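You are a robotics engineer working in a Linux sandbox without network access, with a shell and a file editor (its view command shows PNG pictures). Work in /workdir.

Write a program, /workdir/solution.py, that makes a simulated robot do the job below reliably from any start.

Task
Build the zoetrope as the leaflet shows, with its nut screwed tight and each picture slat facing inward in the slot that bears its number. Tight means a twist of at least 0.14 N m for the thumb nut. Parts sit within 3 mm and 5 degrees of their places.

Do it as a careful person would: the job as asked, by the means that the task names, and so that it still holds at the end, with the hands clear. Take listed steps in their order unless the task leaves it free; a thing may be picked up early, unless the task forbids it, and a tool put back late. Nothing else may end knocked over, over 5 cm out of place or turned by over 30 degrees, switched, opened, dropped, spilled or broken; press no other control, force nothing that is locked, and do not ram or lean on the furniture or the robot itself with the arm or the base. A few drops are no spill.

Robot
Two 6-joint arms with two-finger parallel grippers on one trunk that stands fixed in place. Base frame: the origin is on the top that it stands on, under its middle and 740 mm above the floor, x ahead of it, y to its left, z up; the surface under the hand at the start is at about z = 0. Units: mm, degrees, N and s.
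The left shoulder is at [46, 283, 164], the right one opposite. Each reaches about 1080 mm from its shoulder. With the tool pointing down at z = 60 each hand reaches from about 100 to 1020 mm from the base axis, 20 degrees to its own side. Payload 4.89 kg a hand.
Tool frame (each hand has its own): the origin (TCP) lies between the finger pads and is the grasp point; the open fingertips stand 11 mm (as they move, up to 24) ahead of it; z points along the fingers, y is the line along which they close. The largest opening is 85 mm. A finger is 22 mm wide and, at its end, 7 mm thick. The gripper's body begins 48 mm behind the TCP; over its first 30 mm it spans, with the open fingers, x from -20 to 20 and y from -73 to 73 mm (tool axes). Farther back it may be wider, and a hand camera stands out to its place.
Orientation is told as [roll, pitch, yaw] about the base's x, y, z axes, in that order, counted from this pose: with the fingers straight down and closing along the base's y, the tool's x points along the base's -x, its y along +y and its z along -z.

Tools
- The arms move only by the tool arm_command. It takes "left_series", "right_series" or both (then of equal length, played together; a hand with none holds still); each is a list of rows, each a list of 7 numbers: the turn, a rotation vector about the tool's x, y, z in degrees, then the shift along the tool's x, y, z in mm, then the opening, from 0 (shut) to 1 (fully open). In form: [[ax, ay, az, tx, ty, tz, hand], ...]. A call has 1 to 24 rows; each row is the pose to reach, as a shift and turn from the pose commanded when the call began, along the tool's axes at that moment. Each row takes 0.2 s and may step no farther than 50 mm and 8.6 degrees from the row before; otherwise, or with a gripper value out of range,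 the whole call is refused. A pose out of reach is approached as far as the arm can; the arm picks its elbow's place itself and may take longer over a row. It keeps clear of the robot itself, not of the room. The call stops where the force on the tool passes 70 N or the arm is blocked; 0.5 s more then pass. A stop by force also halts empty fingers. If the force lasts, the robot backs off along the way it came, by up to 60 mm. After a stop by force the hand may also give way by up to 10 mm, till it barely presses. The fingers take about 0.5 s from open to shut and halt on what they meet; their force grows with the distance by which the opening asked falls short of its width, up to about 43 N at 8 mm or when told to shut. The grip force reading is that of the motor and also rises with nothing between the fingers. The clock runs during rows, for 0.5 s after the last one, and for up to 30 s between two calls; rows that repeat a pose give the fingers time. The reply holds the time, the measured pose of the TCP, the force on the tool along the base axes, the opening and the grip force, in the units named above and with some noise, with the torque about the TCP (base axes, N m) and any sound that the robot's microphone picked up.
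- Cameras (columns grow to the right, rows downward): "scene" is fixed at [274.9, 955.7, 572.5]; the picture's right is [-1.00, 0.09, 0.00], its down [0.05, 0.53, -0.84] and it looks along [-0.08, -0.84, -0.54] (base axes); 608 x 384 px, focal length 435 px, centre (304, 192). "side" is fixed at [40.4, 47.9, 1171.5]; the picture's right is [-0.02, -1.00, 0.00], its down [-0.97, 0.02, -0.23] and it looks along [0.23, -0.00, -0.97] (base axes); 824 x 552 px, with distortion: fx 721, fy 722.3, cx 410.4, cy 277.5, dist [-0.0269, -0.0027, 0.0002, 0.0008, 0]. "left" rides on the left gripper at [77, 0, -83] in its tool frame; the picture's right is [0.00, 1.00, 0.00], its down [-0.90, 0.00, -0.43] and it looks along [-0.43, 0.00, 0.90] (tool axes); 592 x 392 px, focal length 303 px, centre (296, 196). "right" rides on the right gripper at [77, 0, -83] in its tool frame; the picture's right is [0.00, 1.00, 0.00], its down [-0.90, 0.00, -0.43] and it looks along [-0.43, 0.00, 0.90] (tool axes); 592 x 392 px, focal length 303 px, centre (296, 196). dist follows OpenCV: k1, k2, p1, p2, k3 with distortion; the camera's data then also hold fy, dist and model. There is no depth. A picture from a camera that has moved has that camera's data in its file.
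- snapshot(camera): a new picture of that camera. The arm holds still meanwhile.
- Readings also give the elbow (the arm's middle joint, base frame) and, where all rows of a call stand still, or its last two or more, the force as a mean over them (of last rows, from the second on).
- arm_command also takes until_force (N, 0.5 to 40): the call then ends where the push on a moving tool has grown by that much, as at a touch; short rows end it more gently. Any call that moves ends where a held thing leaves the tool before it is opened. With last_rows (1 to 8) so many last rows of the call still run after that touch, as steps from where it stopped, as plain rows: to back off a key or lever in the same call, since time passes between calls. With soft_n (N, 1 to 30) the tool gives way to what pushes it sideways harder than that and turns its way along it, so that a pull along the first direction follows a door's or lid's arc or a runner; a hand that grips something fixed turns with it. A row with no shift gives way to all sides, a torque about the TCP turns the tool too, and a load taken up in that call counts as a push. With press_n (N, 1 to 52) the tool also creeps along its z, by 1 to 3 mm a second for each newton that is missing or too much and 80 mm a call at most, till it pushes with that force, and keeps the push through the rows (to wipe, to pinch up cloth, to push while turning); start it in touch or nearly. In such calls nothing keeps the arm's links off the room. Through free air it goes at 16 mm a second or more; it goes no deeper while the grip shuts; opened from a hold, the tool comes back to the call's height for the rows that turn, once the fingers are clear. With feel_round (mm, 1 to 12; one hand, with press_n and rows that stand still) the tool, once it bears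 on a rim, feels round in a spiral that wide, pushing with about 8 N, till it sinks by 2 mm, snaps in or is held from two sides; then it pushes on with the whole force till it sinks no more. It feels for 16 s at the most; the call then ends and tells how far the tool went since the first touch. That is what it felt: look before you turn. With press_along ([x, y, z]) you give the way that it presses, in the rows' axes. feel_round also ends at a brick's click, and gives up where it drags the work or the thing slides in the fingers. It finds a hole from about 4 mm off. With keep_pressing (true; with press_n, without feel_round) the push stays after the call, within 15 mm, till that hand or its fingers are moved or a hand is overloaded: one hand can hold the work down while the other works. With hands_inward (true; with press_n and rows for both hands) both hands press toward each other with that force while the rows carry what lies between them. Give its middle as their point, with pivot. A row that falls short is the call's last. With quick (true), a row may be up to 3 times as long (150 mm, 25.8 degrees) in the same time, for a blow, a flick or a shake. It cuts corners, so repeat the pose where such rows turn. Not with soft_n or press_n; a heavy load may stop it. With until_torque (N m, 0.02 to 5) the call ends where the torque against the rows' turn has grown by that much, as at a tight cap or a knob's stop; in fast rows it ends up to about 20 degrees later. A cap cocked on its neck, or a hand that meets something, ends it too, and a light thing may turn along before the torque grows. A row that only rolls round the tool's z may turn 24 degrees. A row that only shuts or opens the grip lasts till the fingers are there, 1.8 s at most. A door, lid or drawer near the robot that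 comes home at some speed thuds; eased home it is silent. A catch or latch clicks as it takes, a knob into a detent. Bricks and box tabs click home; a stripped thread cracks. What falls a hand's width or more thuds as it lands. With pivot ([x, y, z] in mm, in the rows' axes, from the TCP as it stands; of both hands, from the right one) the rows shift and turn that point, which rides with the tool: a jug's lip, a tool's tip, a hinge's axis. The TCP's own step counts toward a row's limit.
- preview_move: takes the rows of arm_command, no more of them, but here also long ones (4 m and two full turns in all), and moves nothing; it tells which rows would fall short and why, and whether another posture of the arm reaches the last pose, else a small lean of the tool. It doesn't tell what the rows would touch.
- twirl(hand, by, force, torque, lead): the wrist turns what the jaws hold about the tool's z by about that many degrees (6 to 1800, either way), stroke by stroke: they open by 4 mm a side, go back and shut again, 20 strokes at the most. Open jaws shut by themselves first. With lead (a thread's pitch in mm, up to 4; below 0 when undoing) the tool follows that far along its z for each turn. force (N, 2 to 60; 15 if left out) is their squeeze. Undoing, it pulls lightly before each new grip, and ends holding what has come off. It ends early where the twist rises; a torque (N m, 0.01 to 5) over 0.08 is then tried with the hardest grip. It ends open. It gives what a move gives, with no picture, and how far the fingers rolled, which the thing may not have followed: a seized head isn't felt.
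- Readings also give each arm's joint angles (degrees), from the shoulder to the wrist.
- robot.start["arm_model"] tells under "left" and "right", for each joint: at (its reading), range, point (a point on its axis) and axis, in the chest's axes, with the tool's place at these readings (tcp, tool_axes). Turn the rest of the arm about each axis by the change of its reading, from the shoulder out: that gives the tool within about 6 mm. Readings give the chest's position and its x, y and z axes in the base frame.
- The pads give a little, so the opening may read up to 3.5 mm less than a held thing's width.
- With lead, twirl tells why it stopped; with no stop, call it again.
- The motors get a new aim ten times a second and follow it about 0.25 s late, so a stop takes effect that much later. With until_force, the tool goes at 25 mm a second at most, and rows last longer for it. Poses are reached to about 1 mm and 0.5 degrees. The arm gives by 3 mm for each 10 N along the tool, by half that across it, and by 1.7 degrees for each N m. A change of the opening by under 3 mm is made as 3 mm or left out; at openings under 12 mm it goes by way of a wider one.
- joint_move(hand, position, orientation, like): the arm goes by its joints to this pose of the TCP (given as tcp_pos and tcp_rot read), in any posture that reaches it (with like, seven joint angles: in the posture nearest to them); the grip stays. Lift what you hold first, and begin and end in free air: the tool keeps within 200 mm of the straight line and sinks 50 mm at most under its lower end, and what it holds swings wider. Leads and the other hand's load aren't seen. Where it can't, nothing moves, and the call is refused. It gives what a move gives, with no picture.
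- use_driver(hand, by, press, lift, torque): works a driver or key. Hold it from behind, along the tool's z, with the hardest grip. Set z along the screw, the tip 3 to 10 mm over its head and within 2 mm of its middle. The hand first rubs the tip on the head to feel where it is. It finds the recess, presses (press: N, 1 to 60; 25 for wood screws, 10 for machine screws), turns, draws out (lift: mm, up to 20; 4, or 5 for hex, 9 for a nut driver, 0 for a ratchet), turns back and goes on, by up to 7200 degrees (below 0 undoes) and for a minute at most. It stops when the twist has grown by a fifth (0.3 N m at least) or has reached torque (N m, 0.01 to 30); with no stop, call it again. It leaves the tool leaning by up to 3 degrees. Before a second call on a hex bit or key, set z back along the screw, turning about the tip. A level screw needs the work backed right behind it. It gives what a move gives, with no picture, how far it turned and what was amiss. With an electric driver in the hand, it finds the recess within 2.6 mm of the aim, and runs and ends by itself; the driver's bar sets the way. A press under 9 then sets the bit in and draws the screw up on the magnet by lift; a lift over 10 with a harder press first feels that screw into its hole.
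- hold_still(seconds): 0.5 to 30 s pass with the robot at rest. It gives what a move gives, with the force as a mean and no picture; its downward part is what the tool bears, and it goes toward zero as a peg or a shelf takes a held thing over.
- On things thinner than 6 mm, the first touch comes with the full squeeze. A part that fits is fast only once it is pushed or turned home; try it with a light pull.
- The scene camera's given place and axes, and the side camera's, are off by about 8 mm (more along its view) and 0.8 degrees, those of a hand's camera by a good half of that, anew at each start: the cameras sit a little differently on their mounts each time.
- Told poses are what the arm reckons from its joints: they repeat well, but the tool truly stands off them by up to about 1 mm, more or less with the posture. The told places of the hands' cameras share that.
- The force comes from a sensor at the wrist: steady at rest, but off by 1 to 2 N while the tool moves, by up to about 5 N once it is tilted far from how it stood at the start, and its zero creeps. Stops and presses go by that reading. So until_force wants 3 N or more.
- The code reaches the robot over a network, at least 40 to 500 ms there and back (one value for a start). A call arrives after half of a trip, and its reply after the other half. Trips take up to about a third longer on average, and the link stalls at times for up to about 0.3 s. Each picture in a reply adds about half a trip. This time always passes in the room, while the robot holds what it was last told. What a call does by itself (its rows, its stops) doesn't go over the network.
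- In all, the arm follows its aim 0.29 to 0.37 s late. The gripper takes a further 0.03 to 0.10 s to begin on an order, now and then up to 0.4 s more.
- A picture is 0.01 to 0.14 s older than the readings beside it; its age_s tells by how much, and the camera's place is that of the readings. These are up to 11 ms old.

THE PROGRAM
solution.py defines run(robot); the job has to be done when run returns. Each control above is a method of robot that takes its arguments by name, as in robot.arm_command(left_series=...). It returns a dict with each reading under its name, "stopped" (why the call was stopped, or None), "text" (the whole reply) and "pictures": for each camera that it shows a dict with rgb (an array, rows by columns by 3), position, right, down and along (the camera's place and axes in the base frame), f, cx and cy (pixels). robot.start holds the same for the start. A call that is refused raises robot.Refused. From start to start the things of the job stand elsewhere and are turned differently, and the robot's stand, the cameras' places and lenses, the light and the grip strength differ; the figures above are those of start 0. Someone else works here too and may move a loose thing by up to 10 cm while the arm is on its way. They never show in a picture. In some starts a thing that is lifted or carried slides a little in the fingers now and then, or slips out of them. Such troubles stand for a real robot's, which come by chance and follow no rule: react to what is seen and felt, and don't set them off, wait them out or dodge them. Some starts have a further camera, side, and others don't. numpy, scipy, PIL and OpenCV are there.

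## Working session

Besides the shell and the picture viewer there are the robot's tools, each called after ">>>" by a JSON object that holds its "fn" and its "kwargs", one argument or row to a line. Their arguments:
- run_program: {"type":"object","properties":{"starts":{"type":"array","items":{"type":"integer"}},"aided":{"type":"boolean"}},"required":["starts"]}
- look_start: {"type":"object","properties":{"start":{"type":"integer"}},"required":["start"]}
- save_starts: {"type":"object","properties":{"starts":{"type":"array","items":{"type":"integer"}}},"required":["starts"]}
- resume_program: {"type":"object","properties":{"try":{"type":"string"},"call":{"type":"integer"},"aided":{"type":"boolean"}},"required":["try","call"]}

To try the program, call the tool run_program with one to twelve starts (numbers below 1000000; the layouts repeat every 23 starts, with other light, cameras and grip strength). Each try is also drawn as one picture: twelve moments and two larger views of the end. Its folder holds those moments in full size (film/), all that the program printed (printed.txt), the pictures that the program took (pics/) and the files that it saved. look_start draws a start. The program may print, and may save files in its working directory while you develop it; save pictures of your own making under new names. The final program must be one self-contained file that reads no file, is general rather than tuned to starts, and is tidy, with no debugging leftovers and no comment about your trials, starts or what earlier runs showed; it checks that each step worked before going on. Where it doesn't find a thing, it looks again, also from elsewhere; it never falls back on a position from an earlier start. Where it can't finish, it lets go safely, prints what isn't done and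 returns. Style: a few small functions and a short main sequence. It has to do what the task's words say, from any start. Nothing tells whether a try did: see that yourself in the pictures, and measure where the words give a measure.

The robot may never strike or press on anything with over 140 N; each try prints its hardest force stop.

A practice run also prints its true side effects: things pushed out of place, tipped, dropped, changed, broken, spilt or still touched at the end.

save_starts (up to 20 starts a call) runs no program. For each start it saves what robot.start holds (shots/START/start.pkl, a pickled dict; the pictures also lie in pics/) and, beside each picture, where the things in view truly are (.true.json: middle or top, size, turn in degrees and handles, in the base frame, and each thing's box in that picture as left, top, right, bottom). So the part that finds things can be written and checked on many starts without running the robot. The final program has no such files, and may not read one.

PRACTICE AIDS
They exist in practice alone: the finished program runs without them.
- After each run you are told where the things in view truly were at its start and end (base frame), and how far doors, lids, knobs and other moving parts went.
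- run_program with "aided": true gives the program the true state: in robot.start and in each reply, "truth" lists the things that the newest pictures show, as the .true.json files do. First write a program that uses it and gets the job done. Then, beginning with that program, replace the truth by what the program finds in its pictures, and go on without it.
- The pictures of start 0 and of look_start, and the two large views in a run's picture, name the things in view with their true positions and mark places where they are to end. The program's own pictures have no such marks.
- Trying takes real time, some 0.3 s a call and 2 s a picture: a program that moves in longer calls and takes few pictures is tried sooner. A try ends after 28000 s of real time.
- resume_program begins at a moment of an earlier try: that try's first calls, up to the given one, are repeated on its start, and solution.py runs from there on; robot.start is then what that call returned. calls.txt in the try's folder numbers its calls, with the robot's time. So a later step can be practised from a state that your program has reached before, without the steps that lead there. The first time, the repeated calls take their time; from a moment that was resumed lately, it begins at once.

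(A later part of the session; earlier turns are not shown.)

View /workdir/v/side.png

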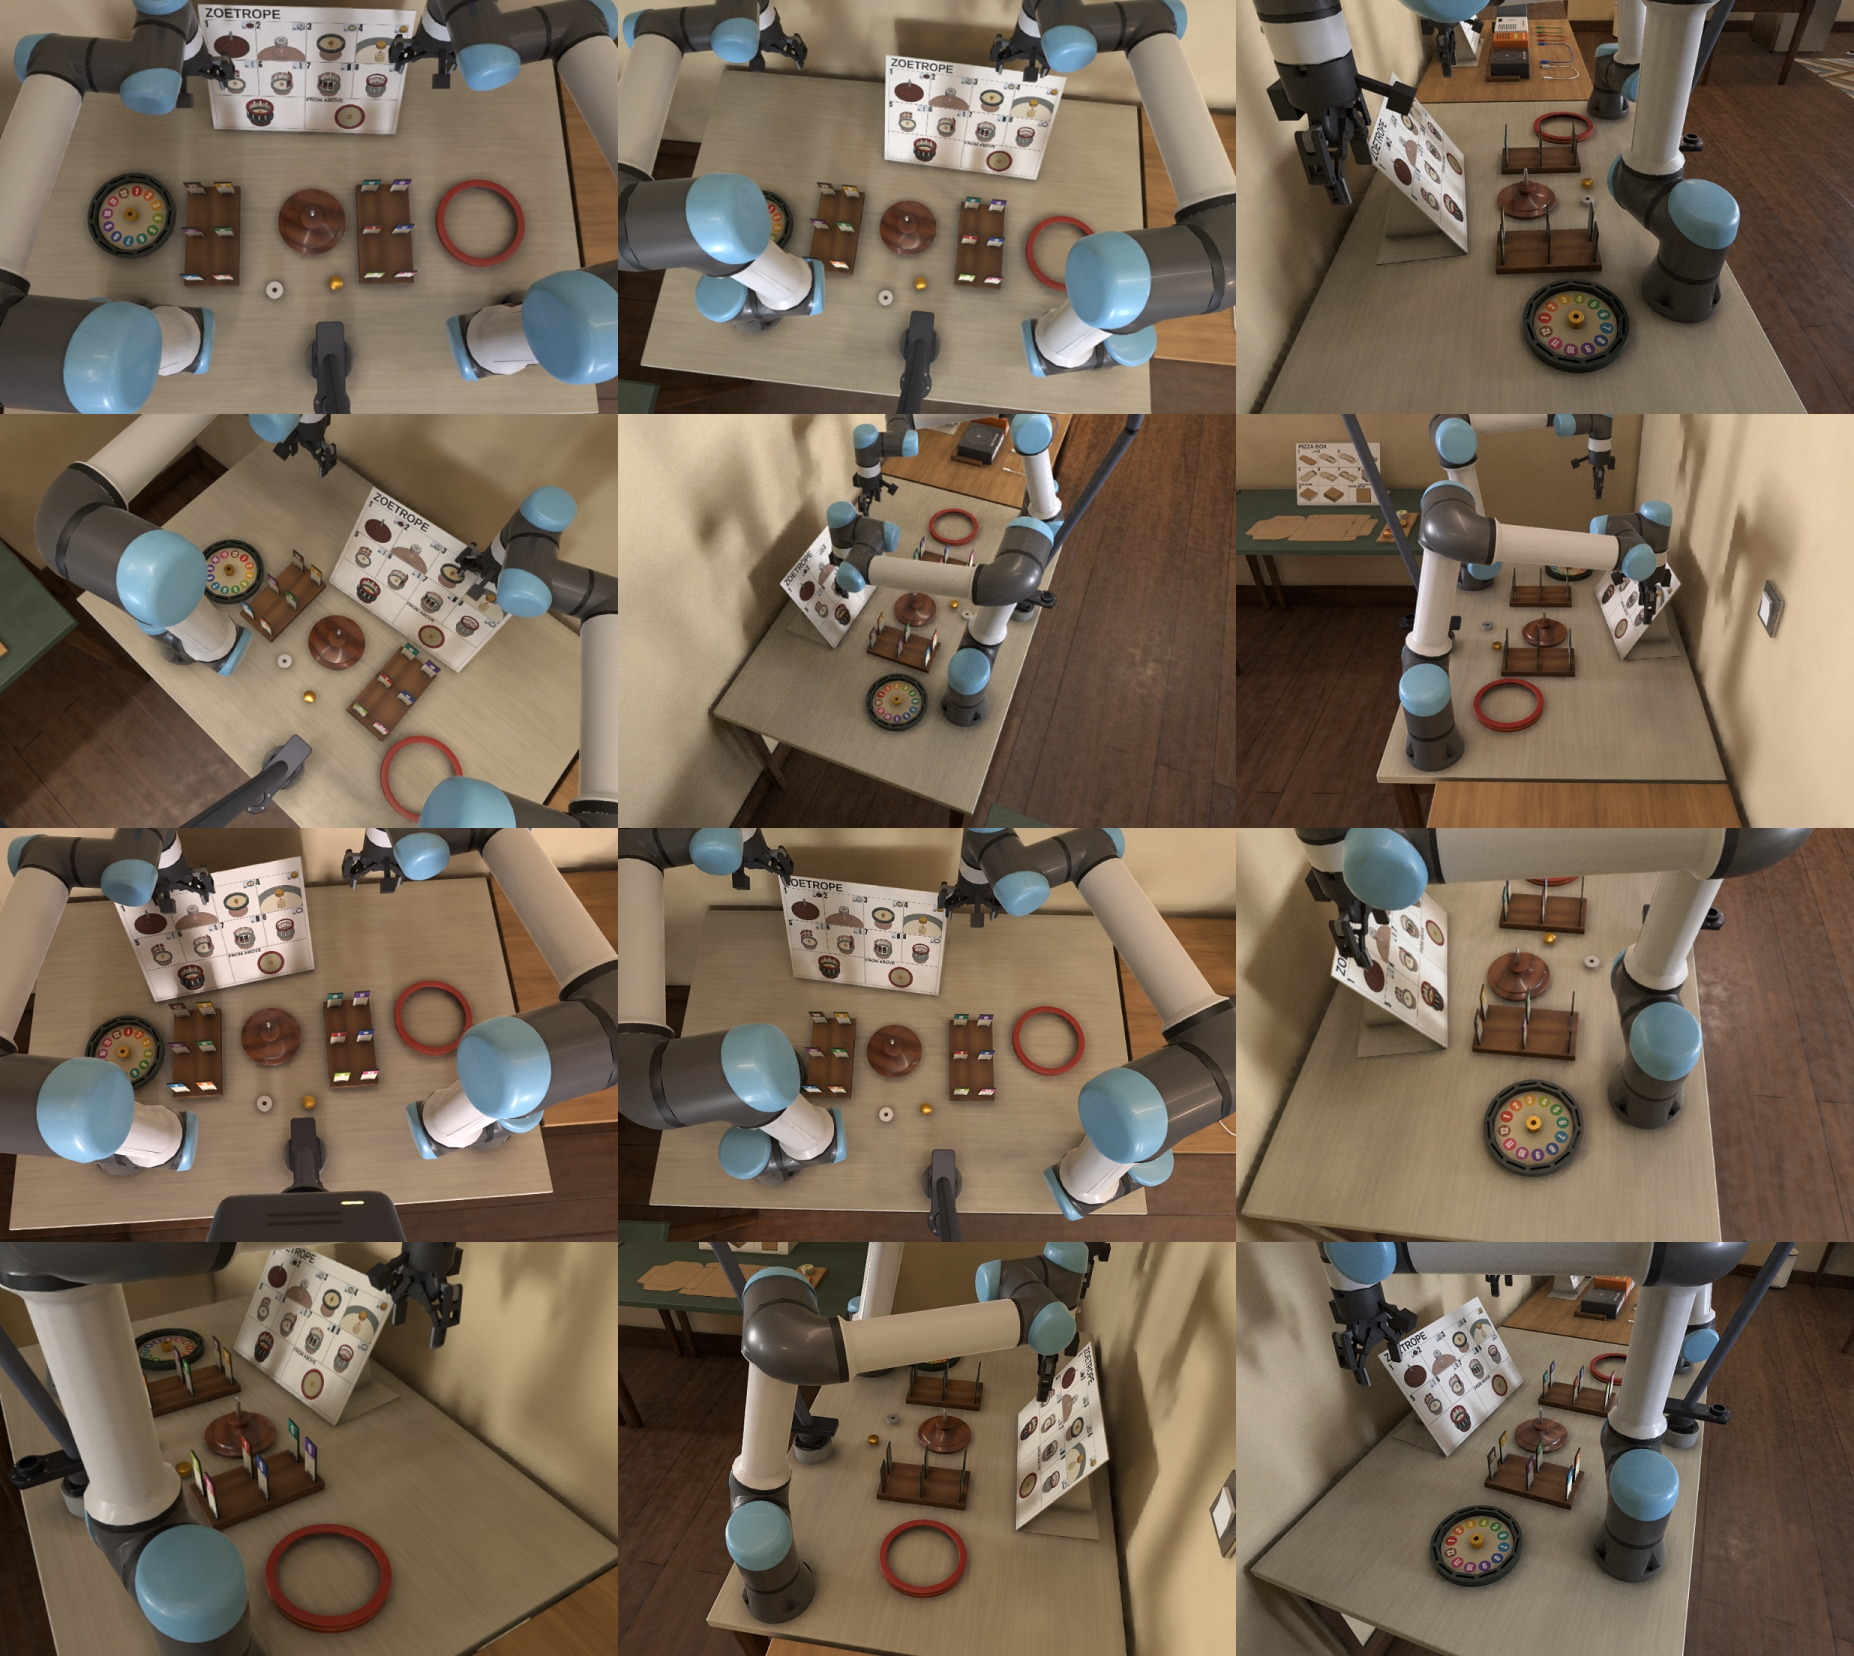

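View /workdir/v/scene.png

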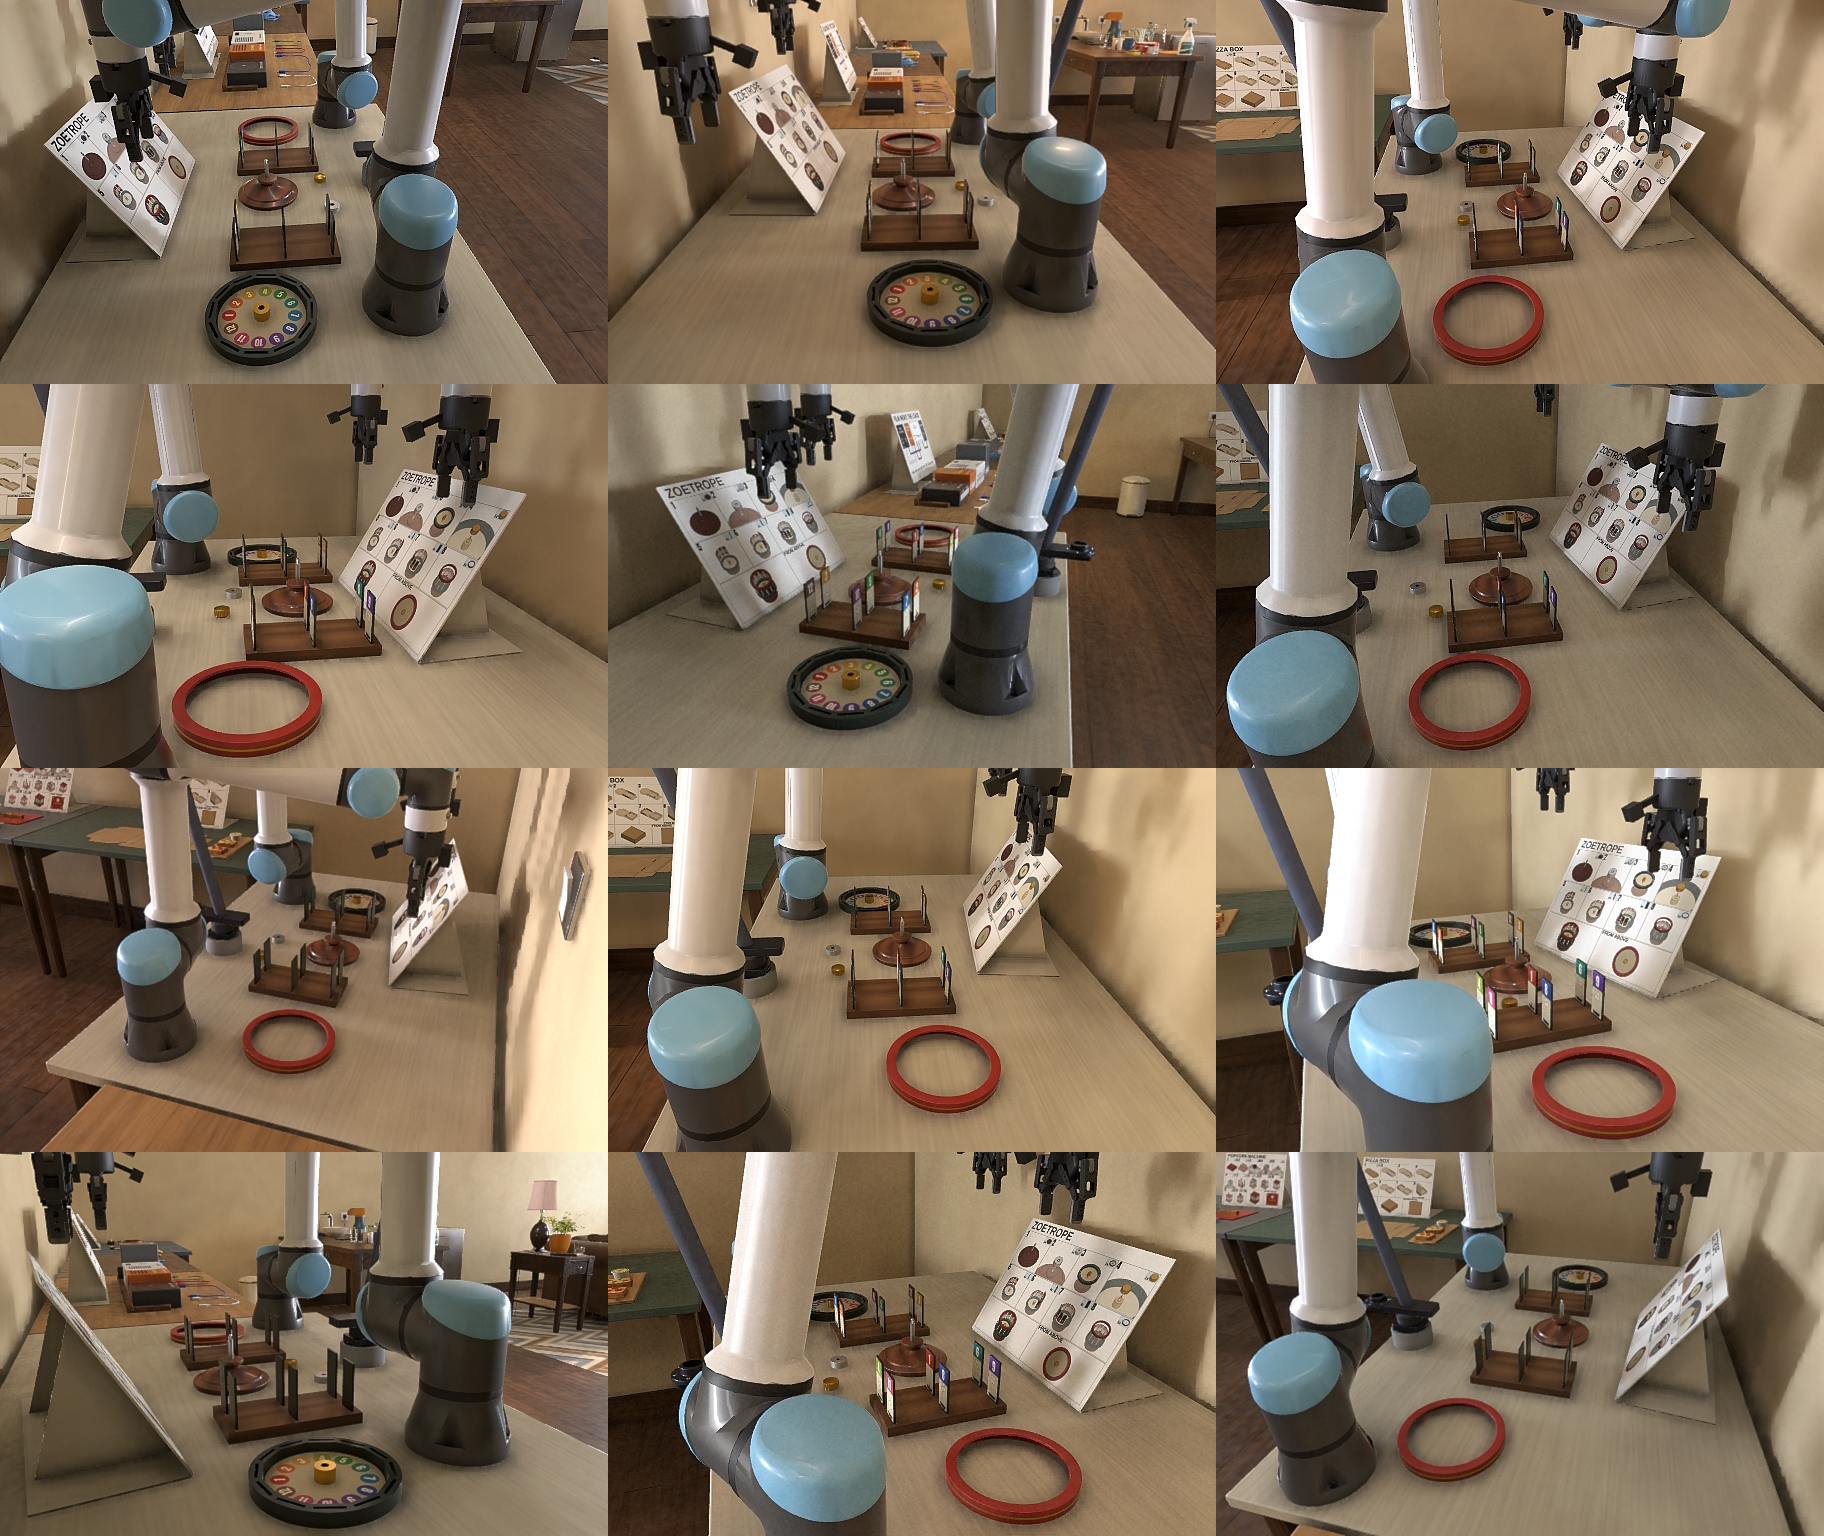

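```bash
cd /workdir; cat > lib0.py <<'E'
import numpy as np, cv2, pickle
from scipy.spatial.transform import Rotation as Rot
R0=np.diag([-1.,1,-1])
def rot(r=0,p=0,y=0): return Rot.from_euler('xyz',[r,p,y],degrees=True).as_matrix()@R0
class Arm:
    def __init__(s,robot,name):
        s.r=robot;s.n=name;s.sync(robot.start);s.g=min(1,robot.start[name+'_finger_gap']/85)
    def sync(s,o):
        s.p=np.array(o[s.n+'_tcp_pos'],float);s.R=rot(*o[s.n+'_tcp_rot']);s.o=o
    def go(s,p=None,R=None,g=None,step=40,astep=8,hold=0,verbose=True,**kw):
        p=s.p.copy() if p is None else np.array(p,float);R=s.R if R is None else R
        if g is not None: s.g=g
        rv=Rot.from_matrix(s.R.T@R).as_rotvec(degrees=True);d=s.R.T@(p-s.p)
        n=int(max(1,np.ceil(np.linalg.norm(d)/step),np.ceil(np.linalg.norm(rv)/astep)))
        poses=[(s.p+(p-s.p)*k/n,s.R@Rot.from_rotvec(rv*k/n,degrees=True).as_matrix()) for k in range(1,n+1)]
        poses+=[poses[-1]]*hold
        while poses:
            part,poses=poses[:24],poses[24:]
            rows=[[*map(float,Rot.from_matrix(s.R.T@Q).as_rotvec(degrees=True)),*map(float,s.R.T@(q-s.p)),float(s.g)] for q,Q in part]
            o=s.r.arm_command(**{s.n+'_series':rows},**kw);s.o=o
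            s.p,s.R=part[-1]
            if verbose: s.show(o)
            if o['stopped']: s.sync(o);break
        return o
    def show(s,o):
        n=s.n
        print(n,'t',o['t'],'cmd',np.round(s.p,1),'got',o[n+'_tcp_pos'],o[n+'_tcp_rot'],'F',o[n+'_ft_force'],'T',o[n+'_wrist_torque'],'gap',o[n+'_finger_gap'],o[n+'_grasp_force'],'J',o[n+'_joint angles'],'stop',o['stopped'],list(o.get('pictures',{})))
    def snap(s,tag,cam=None):
        o=s.r.snapshot(camera=cam or s.n);pic=o['pictures'][cam or s.n]
        cv2.imwrite(tag+'.png',pic['rgb'][...,::-1]);pickle.dump((pic,{k:v for k,v in o.items() if k!='pictures'}),open(tag+'.pkl','wb'))
        return o
E
cat lib0.py > solution.py; cat >> solution.py <<'E'
def run(robot):
    L,R=Arm(robot,'left'),Arm(robot,'right')
    o=L.go([400,300,330]);print(o['text']);print(o.keys())
    R.go([400,-250,330])
    for i,(y,x,z) in enumerate([(60,440,250),(150,500,215),(50,500,215),(-40,500,215)]):
        L.go([x,y,z+60],rot(0,-20,0));L.go([x,y,z]);o=L.snap(f'leaf{i}')
    print(o['text'])
    L.go([400,300,300],rot())
    L.go([330,429,140],rot());L.snap('drum0')
    L.go([330,429,70],rot());L.snap('drum1')
    L.go([330,429,300],rot())
    L.go([250,248,170],rot());L.snap('rackL0')
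    L.go([170,248,150],rot());L.snap('rackL1')
    L.go([240,30,135],rot());L.snap('foot0')
    L.go([150,112,50],rot());L.snap('collar0')
    L.go([150,112,250],rot());L.go([300,300,300],rot())
    R.go([140,-20,250]);R.go([140,-20,50]);R.snap('nut0');R.go([140,-20,200])
    R.go([170,-128,150],rot());R.snap('rackR1')
    R.go([300,-341,150],rot());R.snap('hoop0')
    R.go([230,-341,50],rot());R.snap('hoop1')
    R.go([300,-341,250],rot())
E
```

```text
(no output)
```

>>> {"fn": "run_program", "kwargs": {
  "starts": [0],
  "aided": true
}}

```text
start 0: the program ran to its end; ended at 58 s after 41 calls; force stops 0; side effects: none; picture: runs/002_start0/film.png
truly, at the start (base frame, mm): zoetrope foot middle [294.0, 30.0, 50.0], turned -105.0 degrees; steel collar middle [145.0, 112.0, 7.0], turned -75.0 degrees; slotted drum middle [313.0, 429.0, 13.0], turned -96.0 degrees; picture slat middle [265.0, -96.0, 53.0], turned -90.0 degrees; picture slat middle [170.0, 216.0, 53.0], turned -90.0 degrees; picture slat middle [360.0, 216.0, 53.0], turned -90.0 degrees; picture slat middle [170.0, -96.0, 53.0], turned -90.0 degrees; picture slat middle [265.0, 216.0, 53.0], turned -90.0 degrees; picture slat middle [360.0, -96.0, 53.0], turned -90.0 degrees; picture slat middle [170.0, 280.0, 53.0], turned -90.0 degrees; picture slat middle [265.0, -160.0, 53.0], turned -90.0 degrees; picture slat middle [360.0, -160.0, 53.0], turned -90.0 degrees; picture slat middle [265.0, 280.0, 53.0], turned -90.0 degrees; picture slat middle [170.0, -160.0, 53.0], turned -90.0 degrees; picture slat middle [360.0, 280.0, 53.0], turned -90.0 degrees; red hoop middle [286.0, -341.0, 10.0], turned -62.0 degrees
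truly, at the end (base frame, mm): zoetrope foot middle [294.0, 30.0, 50.0], turned -105.0 degrees; steel collar middle [145.0, 112.0, 7.0], turned -75.0 degrees; slotted drum middle [313.0, 429.0, 13.0], turned -96.0 degrees; picture slat middle [265.0, -96.0, 53.0], turned -90.0 degrees; picture slat middle [170.0, 216.0, 53.0], turned -90.0 degrees; picture slat middle [360.0, 216.0, 53.0], turned -90.0 degrees; picture slat middle [170.0, -96.0, 53.0], turned -90.0 degrees; picture slat middle [265.0, 216.0, 53.0], turned -90.0 degrees; picture slat middle [360.0, -96.0, 53.0], turned -90.0 degrees; picture slat middle [172.0, 280.0, 53.0], turned -90.0 degrees; picture slat middle [265.0, -160.0, 53.0], turned -90.0 degrees; picture slat middle [360.0, -160.0, 53.0], turned -90.0 degrees; picture slat middle [265.0, 280.0, 53.0], turned -90.0 degrees; picture slat middle [170.0, -160.0, 53.0], turned -90.0 degrees; picture slat middle [360.0, 280.0, 53.0], turned -90.0 degrees; red hoop middle [286.0, -341.0, 10.0], turned -62.0 degrees
ed one []
left t 28.7 cmd [250. 248. 170.] got [249.9, 248.3, 169.7] [0.0, 0.0, -0.1] F [-0.3, 0.1, -0.3] T [0.0, -0.02, 0.01] gap 85.2 0.1 J [10.6, -38.5, 0.0, 141.0, 102.6, 90.0, 10.5] stop None []
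left t 30.8 cmd [170. 248. 150.] got [170.2, 248.2, 149.2] [0.0, -0.2, -0.1] F [-0.1, -0.2, 0.2] T [0.05, 0.01, 0.02] gap 85.2 0.0 J [16.3, -52.6, 0.0, 147.2, 94.8, 90.0, 16.2] stop None []
left t 33.4 cmd [240.  30. 135.] got [239.5, 29.7, 134.2] [0.2, 0.0, -0.1] F [0.1, -0.1, 0.1] T [0.02, 0.06, 0.02] gap 85.2 0.0 J [47.2, -2.8, 0.0, 125.5, 122.5, 90.1, 47.1] stop None []
left t 35.7 cmd [150. 112.  50.] got [149.9, 111.6, 49.9] [-0.1, -0.1, -0.1] F [0.2, -0.1, 0.0] T [0.02, 0.01, 0.02] gap 85.2 0.1 J [49.1, -9.6, 0.0, 147.6, 138.2, 90.0, 49.0] stop None []
left t 38.1 cmd [150. 112. 250.] got [149.3, 112.2, 249.8] [-0.1, -0.1, -0.1] F [-0.2, -0.4, 0.2] T [0.04, -0.03, 0.0] gap 85.2 0.0 J [49.1, -27.8, 0.0, 124.9, 97.2, 90.0, 49.0] stop None []
left t 40.8 cmd [300. 300. 300.] got [299.7, 300.2, 300.1] [-0.1, 0.0, -0.1] F [-0.2, 0.3, 0.1] T [-0.01, -0.05, 0.0] gap 85.2 0.0 J [-3.5, -37.4, 0.0, 121.4, 84.0, 89.9, -3.7] stop None []
right t 43.5 cmd [140. -20. 250.] got [138.8, -20.0, 249.7] [-0.2, -0.1, 0.0] F [0.4, 0.1, 0.5] T [-0.02, 0.04, 0.0] gap 85.2 0.0 J [59.8, -13.1, 0.0, 115.8, 102.6, 90.2, 59.8] stop None []
right t 45.5 cmd [140. -20.  50.] got [139.8, -20.1, 49.5] [-0.1, 0.0, 0.0] F [-0.1, 0.4, 0.5] T [-0.06, -0.03, 0.01] gap 85.2 0.0 J [59.5, 3.9, 0.0, 135.2, 139.0, 90.0, 59.5] stop None []
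right t 47.9 cmd [140. -20. 200.] got [139.4, -20.4, 199.6] [0.1, 0.0, 0.0] F [0.0, 0.1, -0.6] T [-0.01, -0.01, -0.01] gap 85.2 0.1 J [59.5, -11.1, 0.0, 121.9, 110.9, 90.0, 59.5] stop None []
right t 49.7 cmd [ 170. -128.  150.] got [169.4, -127.9, 149.9] [0.2, 0.1, 0.0] F [-0.3, 0.1, 0.4] T [-0.03, -0.05, 0.01] gap 85.2 0.1 J [43.9, -24.7, 0.0, 138.6, 114.0, 89.8, 43.9] stop None []
right t 52.6 cmd [ 300. -341.  150.] got [299.4, -340.5, 149.3] [0.2, 0.1, 0.0] F [0.2, 0.8, 0.4] T [-0.12, 0.01, 0.01] gap 85.2 0.0 J [-13.9, -38.4, 0.0, 144.0, 105.5, 89.8, -14.0] stop None []
right t 54.6 cmd [ 230. -341.   50.] got [264.0, -341.0, 98.3] [0.0, -0.1, 0.0] F [0.0, 0.4, 0.9] T [-0.05, -0.01, 0.0] gap 85.2 0.1 J [-16.6, -44.6, 0.0, 153.4, 108.8, 90.0, -16.6] stop None []
right t 57.3 cmd [ 300. -341.  250.] got [333.9, -341.0, 298.4] [0.0, 0.0, 0.0] F [-0.1, 0.1, 0.0] T [-0.03, -0.02, -0.01] gap 85.2 0.0 J [-12.0, -34.3, 0.0, 120.6, 86.3, 90.0, -12.0] stop None []
```

```bash
cd /workdir; ls runs/002_start0 runs/002_start0/pics | head -70; head -c 5500 runs/002_start0/printed.txt; tail -n 8 runs/002_start0/calls.txt | cut -c1-400
cat > mont.py <<'E'
import cv2,numpy as np,sys
out,cols,scale=sys.argv[1],int(sys.argv[2]),float(sys.argv[3])
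ims=[]
for f in sys.argv[4:]:
    im=cv2.imread(f);im=cv2.resize(im,None,fx=scale,fy=scale,interpolation=cv2.INTER_CUBIC if scale>1 else cv2.INTER_AREA)
    cv2.putText(im,f.split('/')[-1],(4,14),0,0.45,(0,255,255),1);ims.append(im)
h=max(i.shape[0] for i in ims);w=max(i.shape[1] for i in ims)
ims=[cv2.copyMakeBorder(i,0,h-i.shape[0],0,w-i.shape[1],0) for i in ims]
while len(ims)%cols: ims.append(np.zeros_like(ims[0]))
cv2.imwrite(out,np.vstack([np.hstack(ims[i:i+cols]) for i in range(0,len(ims),cols)]))
E
python3 - <<'E'
import cv2,numpy as np
ims=[cv2.resize(cv2.imread(f'/workdir/runs/002_start0/leaf{i}.png')[::-1,::-1],None,fx=1.6,fy=1.6,interpolation=cv2.INTER_CUBIC) for i in range(4)]
cv2.imwrite('/workdir/v/leaf.png',np.vstack([np.hstack(ims[:2]),np.hstack(ims[2:])]))
E
```

```text
runs/002_start0:
calls.txt
collar0.pkl
collar0.png
drum0.pkl
drum0.png
drum1.pkl
drum1.png
film
film.png
foot0.pkl
foot0.png
hoop0.pkl
hoop0.png
hoop1.pkl
hoop1.png
leaf0.pkl
leaf0.png
leaf1.pkl
leaf1.png
leaf2.pkl
leaf2.png
leaf3.pkl
leaf3.png
nut0.pkl
nut0.png
pics
printed.txt
rackL0.pkl
rackL0.png
rackL1.pkl
rackL1.png
rackR1.pkl
rackR1.png
solution.py

runs/002_start0/pics:
000_left.json
000_left.png
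000_right.json
000_right.png
000_scene.json
000_scene.png
000_side.json
000_side.png
006_left.json
006_left.png
009_left.json
009_left.png
013_left.json
013_left.png
017_left.json
017_left.png
021_left.json
021_left.png
023_left.json
023_left.png
027_left.json
027_left.png
029_left.json
029_left.png
031_left.json
031_left.png
034_left.json
034_left.png
040_right.json
040_right.png
044_right.json
044_right.png
047_right.json
left t 1.7 cmd [400. 300. 330.] got [399.8, 300.0, 329.8] [-0.1, -0.1, 0.0] F [-0.5, 0.0, -0.2] T [0.02, -0.05, 0.03] gap 85.2 0.0 J [-2.4, -21.8, 0.0, 109.9, 88.2, 89.9, -2.4] stop None []
t: 1.7
left_tcp_pos: [399.8, 300.0, 329.8]
left_tcp_rot: [-0.1, -0.1, 0.0]
left_ft_force: [-0.5, 0.0, -0.2]
left_wrist_torque: [0.02, -0.05, 0.03]
left_finger_gap: 85.2
left_grasp_force: 0.0
left_joint angles: [-2.4, -21.8, 0.0, 109.9, 88.2, 89.9, -2.4]
left_elbow: [-98.0, 406.0, 559.0]
right_tcp_pos: [530.6, -182.3, 264.6]
right_tcp_rot: [0.0, 0.0, 0.0]
right_ft_force: [0.1, 0.1, -0.1]
right_wrist_torque: [-0.01, 0.01, 0.0]
right_finger_gap: 85.2
right_grasp_force: 0.0
right_joint angles: [12.1, 3.6, 0.0, 98.4, 102.0, 90.0, 12.0]
right_elbow: [83.8, -408.1, 587.9]
left joints allow a turn about the tool's z of: [170.0, -170.0]
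chest position: [-0.0, 0.2, 164.0]
chest axes: [[1.0, 0.0001, 0.0], [-0.0001, 1.0, 0.0], [0.0, 0.0, 1.0]]
dict_keys(['stopped', 'text', 't', 'left_tcp_pos', 'left_tcp_rot', 'left_ft_force', 'left_wrist_torque', 'left_finger_gap', 'left_grasp_force', 'left_joint angles', 'left_elbow', 'right_tcp_pos', 'right_tcp_rot', 'right_ft_force', 'right_wrist_torque', 'right_finger_gap', 'right_grasp_force', 'right_joint angles', 'right_elbow', "left joints allow a turn about the tool's z of", 'chest position', 'chest axes', 'truth', 'pictures'])
right t 3.6 cmd [ 400. -250.  330.] got [399.5, -250.1, 329.6] [0.1, -0.2, 0.0] F [-0.2, 0.3, 0.0] T [-0.03, -0.03, 0.0] gap 85.2 0.0 J [5.9, -18.9, 0.0, 108.1, 89.4, 89.9, 5.9] stop None []
left t 6.0 cmd [440.  60. 310.] got [439.0, 59.4, 310.1] [0.0, -20.0, 0.0] F [0.1, -0.3, -0.2] T [0.06, 0.03, 0.02] gap 85.2 0.0 J [33.9, -4.4, 0.0, 106.0, 118.4, 101.0, 32.3] stop None []
left t 7.4 cmd [440.  60. 250.] got [440.1, 60.4, 249.7] [-0.1, -20.0, 0.0] F [0.0, -0.3, 0.0] T [0.06, 0.0, 0.03] gap 85.2 0.1 J [33.7, -2.0, 0.0, 113.1, 128.0, 100.9, 32.1] stop None []
left t 9.4 cmd [500. 150. 275.] got [499.5, 150.6, 275.0] [-0.3, -19.9, 0.0] F [-0.4, -0.1, 0.2] T [0.03, -0.05, 0.03] gap 85.2 0.0 J [19.5, -5.8, 0.0, 113.1, 126.3, 96.3, 18.4] stop None []
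left t 10.9 cmd [500. 150. 215.] got [500.0, 149.9, 215.5] [-0.1, -20.1, 0.0] F [0.2, -0.5, 0.1] T [0.07, 0.04, 0.06] gap 85.2 0.0 J [19.6, -2.3, 0.0, 119.4, 136.1, 96.5, 18.5] stop None []
left t 13.0 cmd [500.  50. 275.] got [499.7, 50.0, 275.4] [0.1, -20.0, 0.0] F [0.1, -0.2, 0.1] T [0.04, 0.04, 0.03] gap 85.2 0.2 J [31.0, 3.5, 0.0, 103.5, 124.4, 100.2, 29.4] stop None []
left t 14.5 cmd [500.  50. 215.] got [499.8, 49.9, 214.9] [-0.1, -20.1, 0.0] F [-0.1, -0.4, 0.2] T [0.09, 0.01, 0.04] gap 85.2 0.0 J [30.9, 6.7, 0.0, 109.7, 133.8, 100.1, 29.4] stop None []
left t 16.5 cmd [500. -40. 275.] got [499.2, -40.0, 275.2] [0.0, -20.0, 0.0] F [-0.3, -0.2, 0.3] T [0.03, 0.02, 0.02] gap 85.2 0.1 J [38.9, 12.5, 0.0, 92.8, 121.1, 102.4, 37.2] stop None []
left t 17.8 cmd [500. -40. 215.] got [499.7, -40.1, 215.0] [-0.1, -20.0, 0.0] F [-0.3, -0.8, 0.4] T [0.12, 0.0, 0.08] gap 85.2 0.0 J [38.9, 15.2, 0.0, 98.7, 129.9, 102.3, 37.1] stop None []
taken
left t 21.3 cmd [400. 300. 300.] got [399.5, 299.5, 299.9] [-0.3, -0.2, -0.2] F [-0.4, -0.1, -0.1] T [0.03, -0.06, 0.01] gap 85.2 0.0 J [-2.5, -21.9, 0.0, 114.4, 92.6, 89.7, -2.7] stop None []
left t 23.4 cmd [330. 429. 140.] got [343.4, 402.3, 170.1] [-0.5, 0.2, -0.5] F [-0.1, -0.3, 0.3] T [0.06, 0.01, 0.0] gap 85.2 0.2 J [-25.0, -31.8, 0.0, 138.5, 106.2, 89.6, -25.5] stop stopped in row 6 (left hand): the arm was blocked (upper arm on something outside); the commanded pose is now the measured one []
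left t 25.1 cmd [330. 429.  70.] got [341.8, 403.3, 159.9] [-0.6, 0.3, -0.7] F [-0.2, -0.4, 0.1] T [0.06, -0.03, 0.02] gap 85.2 0.1 J [-25.3, -31.5, 0.0, 139.9, 107.9, 89.6, -26.0] stop stopped in row 2 (left hand): the arm was blocked (upper arm on something outside); the commanded pose is now the measured one []
left t 26.7 cmd [330. 429. 300.] got [341.7, 403.1, 164.2] [-0.6, 0.3, -0.8] F [-0.8, 0.1, -0.1] T [0.01, -0.11, 0.02] gap 85.2 0.1 J [-25.3, -31.9, 0.0, 139.4, 107.0, 89.6, -26.1] stop stopped in row 2 (left hand): the arm was blocked (upper arm on something outside); the commanded pose is now the measured one []
left t 28.7 cmd [250. 248. 170.] got [249.9, 248.3, 169.7] [0.0, 0.0, -0.1] F [-0.3, 0.1, -0.3] T [0.0, -0.02, 0.01] gap 85.2 0.1 J [10.6, -38.5, 0.0, 141.0, 102.6, 90.0, 10.5] stop None []
left t 30.8 cmd [170. 248. 150.] got [170.2, 248.2, 149.2] [0.0, -0.2, -0.1] F [-0.1, -0.2, 0.2] T [0.05, 0.01, 0.02] gap 85.2 0.0 J [16.3, -52.6, 0.0, 147.2, 94.8, 90.0, 16.2] stop None []
left t 33.4 cmd [240.  30. 135.] got [239.5, 29.7, 134.2] [0.2, 0.0, -0.1] F [0.1, -0.1, 0.1] T [0.02, 0.06, 0.02] gap 85.2 0.0 J [47.2, -2.8, 0.0, 125.5, 122.5, 90.1, 47.1] stop None []
left t 35.7 cmd [150. 112.  50.] got [149.9, 111.6, 49.9] [-0.1, -0.1, -0.1] F [0.2, -0.1, 0.0] T [0.02, 0.01, 0.02] gap 85.2 0.1 J [49.1, -9.6, 0.0, 147.6, 138.2, 90.0, 49.0] stop None []
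left t 38.1 cmd [150. 112. 250.] got [149.3, 112.2, 249.8] [-0.1, -0.1, -0.1] F [-0.2, -0.4, 0.2] T [0.04, -0.03, 0.0] gap 85.2 0.0 J [49.1, -27.8, 0.0, 124.9, 97.2, 90.0, 49.0] stop None []
left t 40.8 cmd [300. 300. 300.] got [299.7, 300.2, 300.1] [-0.1, 0.0, -0.1] F [-0.2, 0.3, 0.1] T [-0.01, -0.05, 0.0] gap 85.2 0.0 J [-3.5, -37.4, 0.0, 121.4, 84.0, 89.9, -3.7] stop None []
right t 43.5 cmd [140. -20. 250.] got [138.8, -20.0, 249.7] [-0.2, -0.1, 0.0] F [0.4, 0.1, 0.5] T [-0.02, 0.04, 0.0] gap 85.2 0.0 J [59.8, -13.134 47.9 s arm_command
35 49.7 s arm_command
36 50.0 s snapshot
37 52.6 s arm_command
38 52.9 s snapshot
39 54.6 s arm_command
40 55.0 s snapshot
41 57.3 s arm_command
```

View /workdir/v/leaf.png

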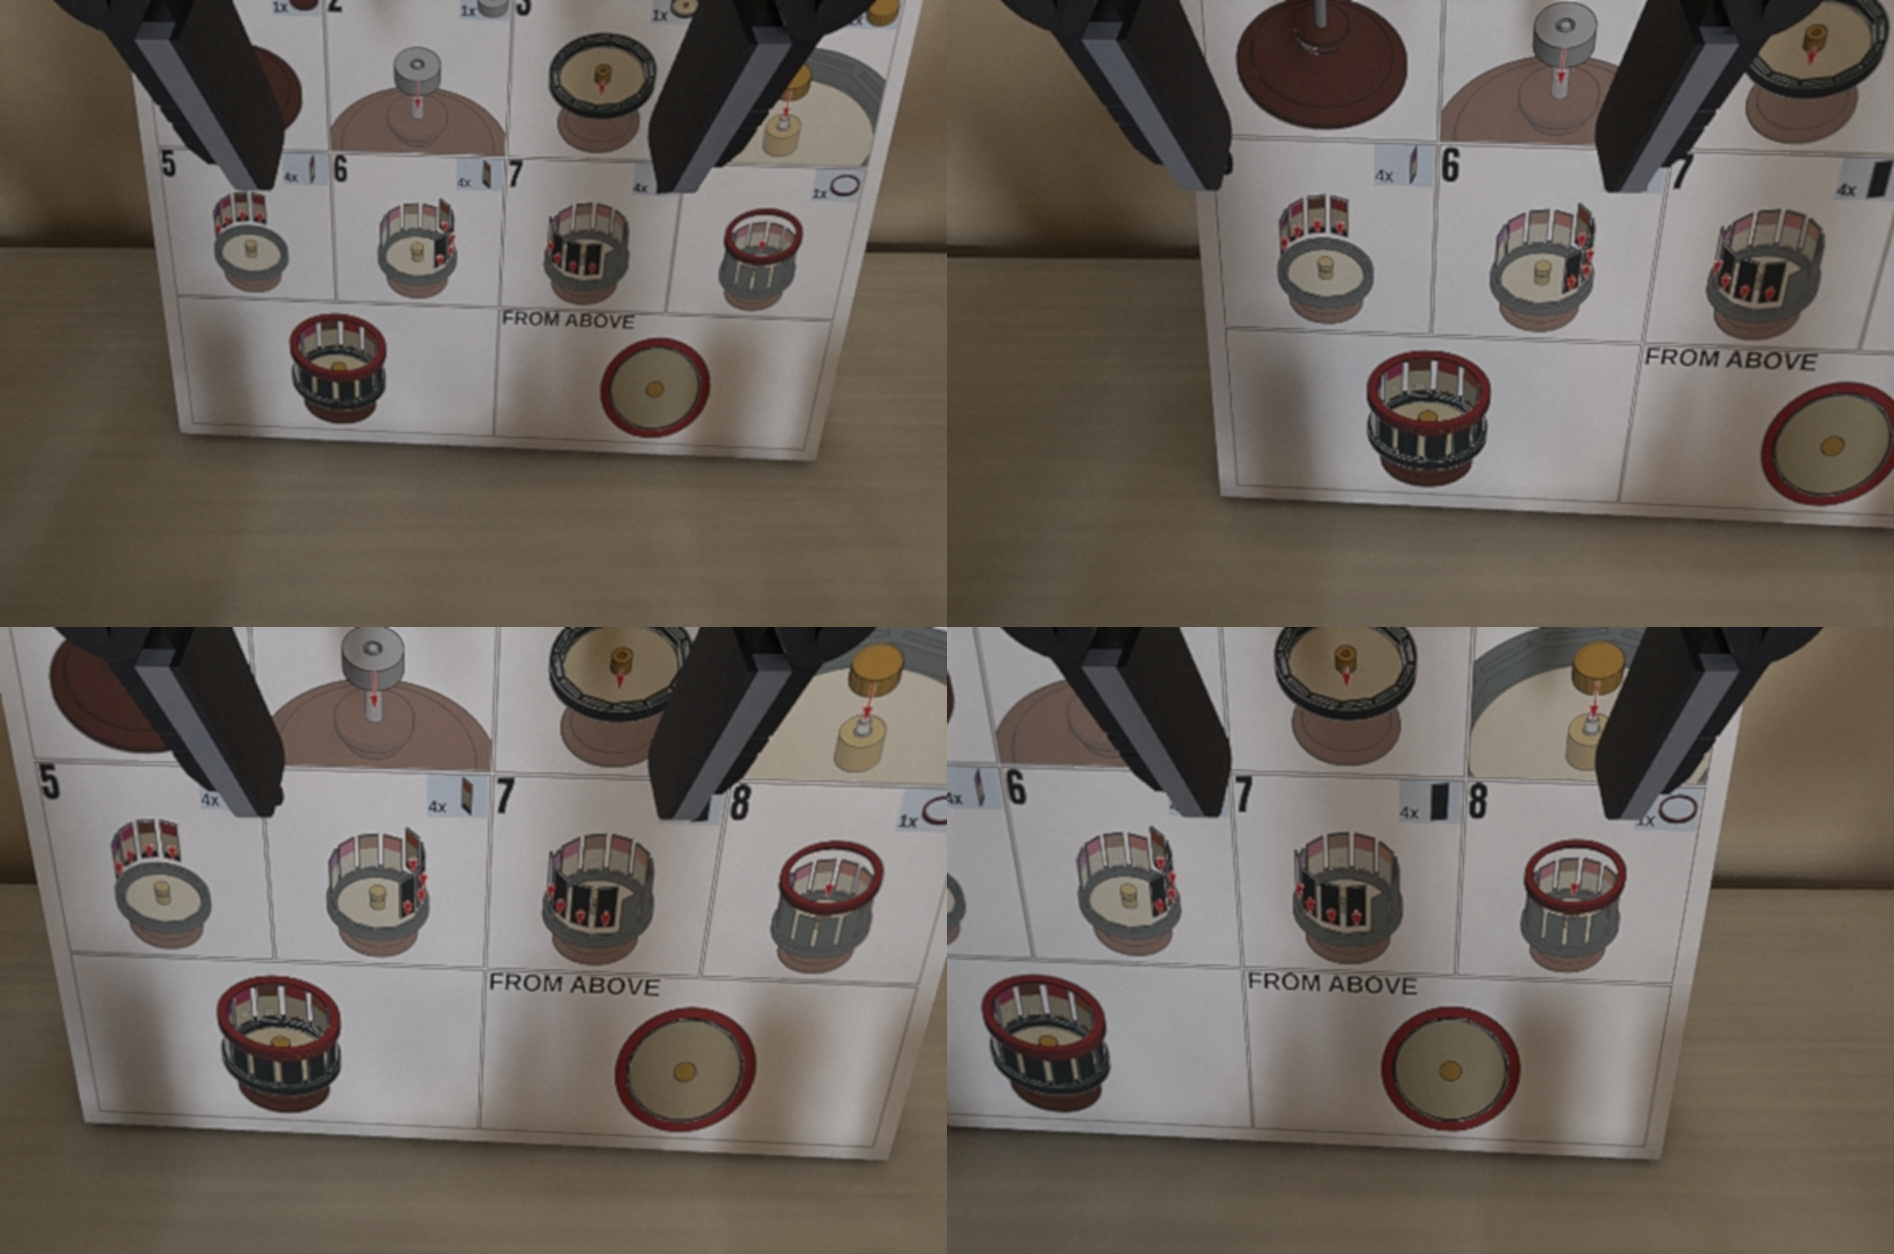

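```bash
cd /workdir; d=runs/002_start0; python3 mont.py v/a.png 3 1.1 $d/drum0.png $d/rackL0.png $d/rackL1.png $d/foot0.png $d/collar0.png $d/nut0.png $d/rackR1.png $d/hoop0.png $d/hoop1.png; ls $d/film
```

```text
00_0s.png
01_6s.png
02_11s.png
03_16s.png
04_23s.png
05_29s.png
06_29s.png
07_34s.png
08_41s.png
09_46s.png
10_53s.png
11_58s.png
```

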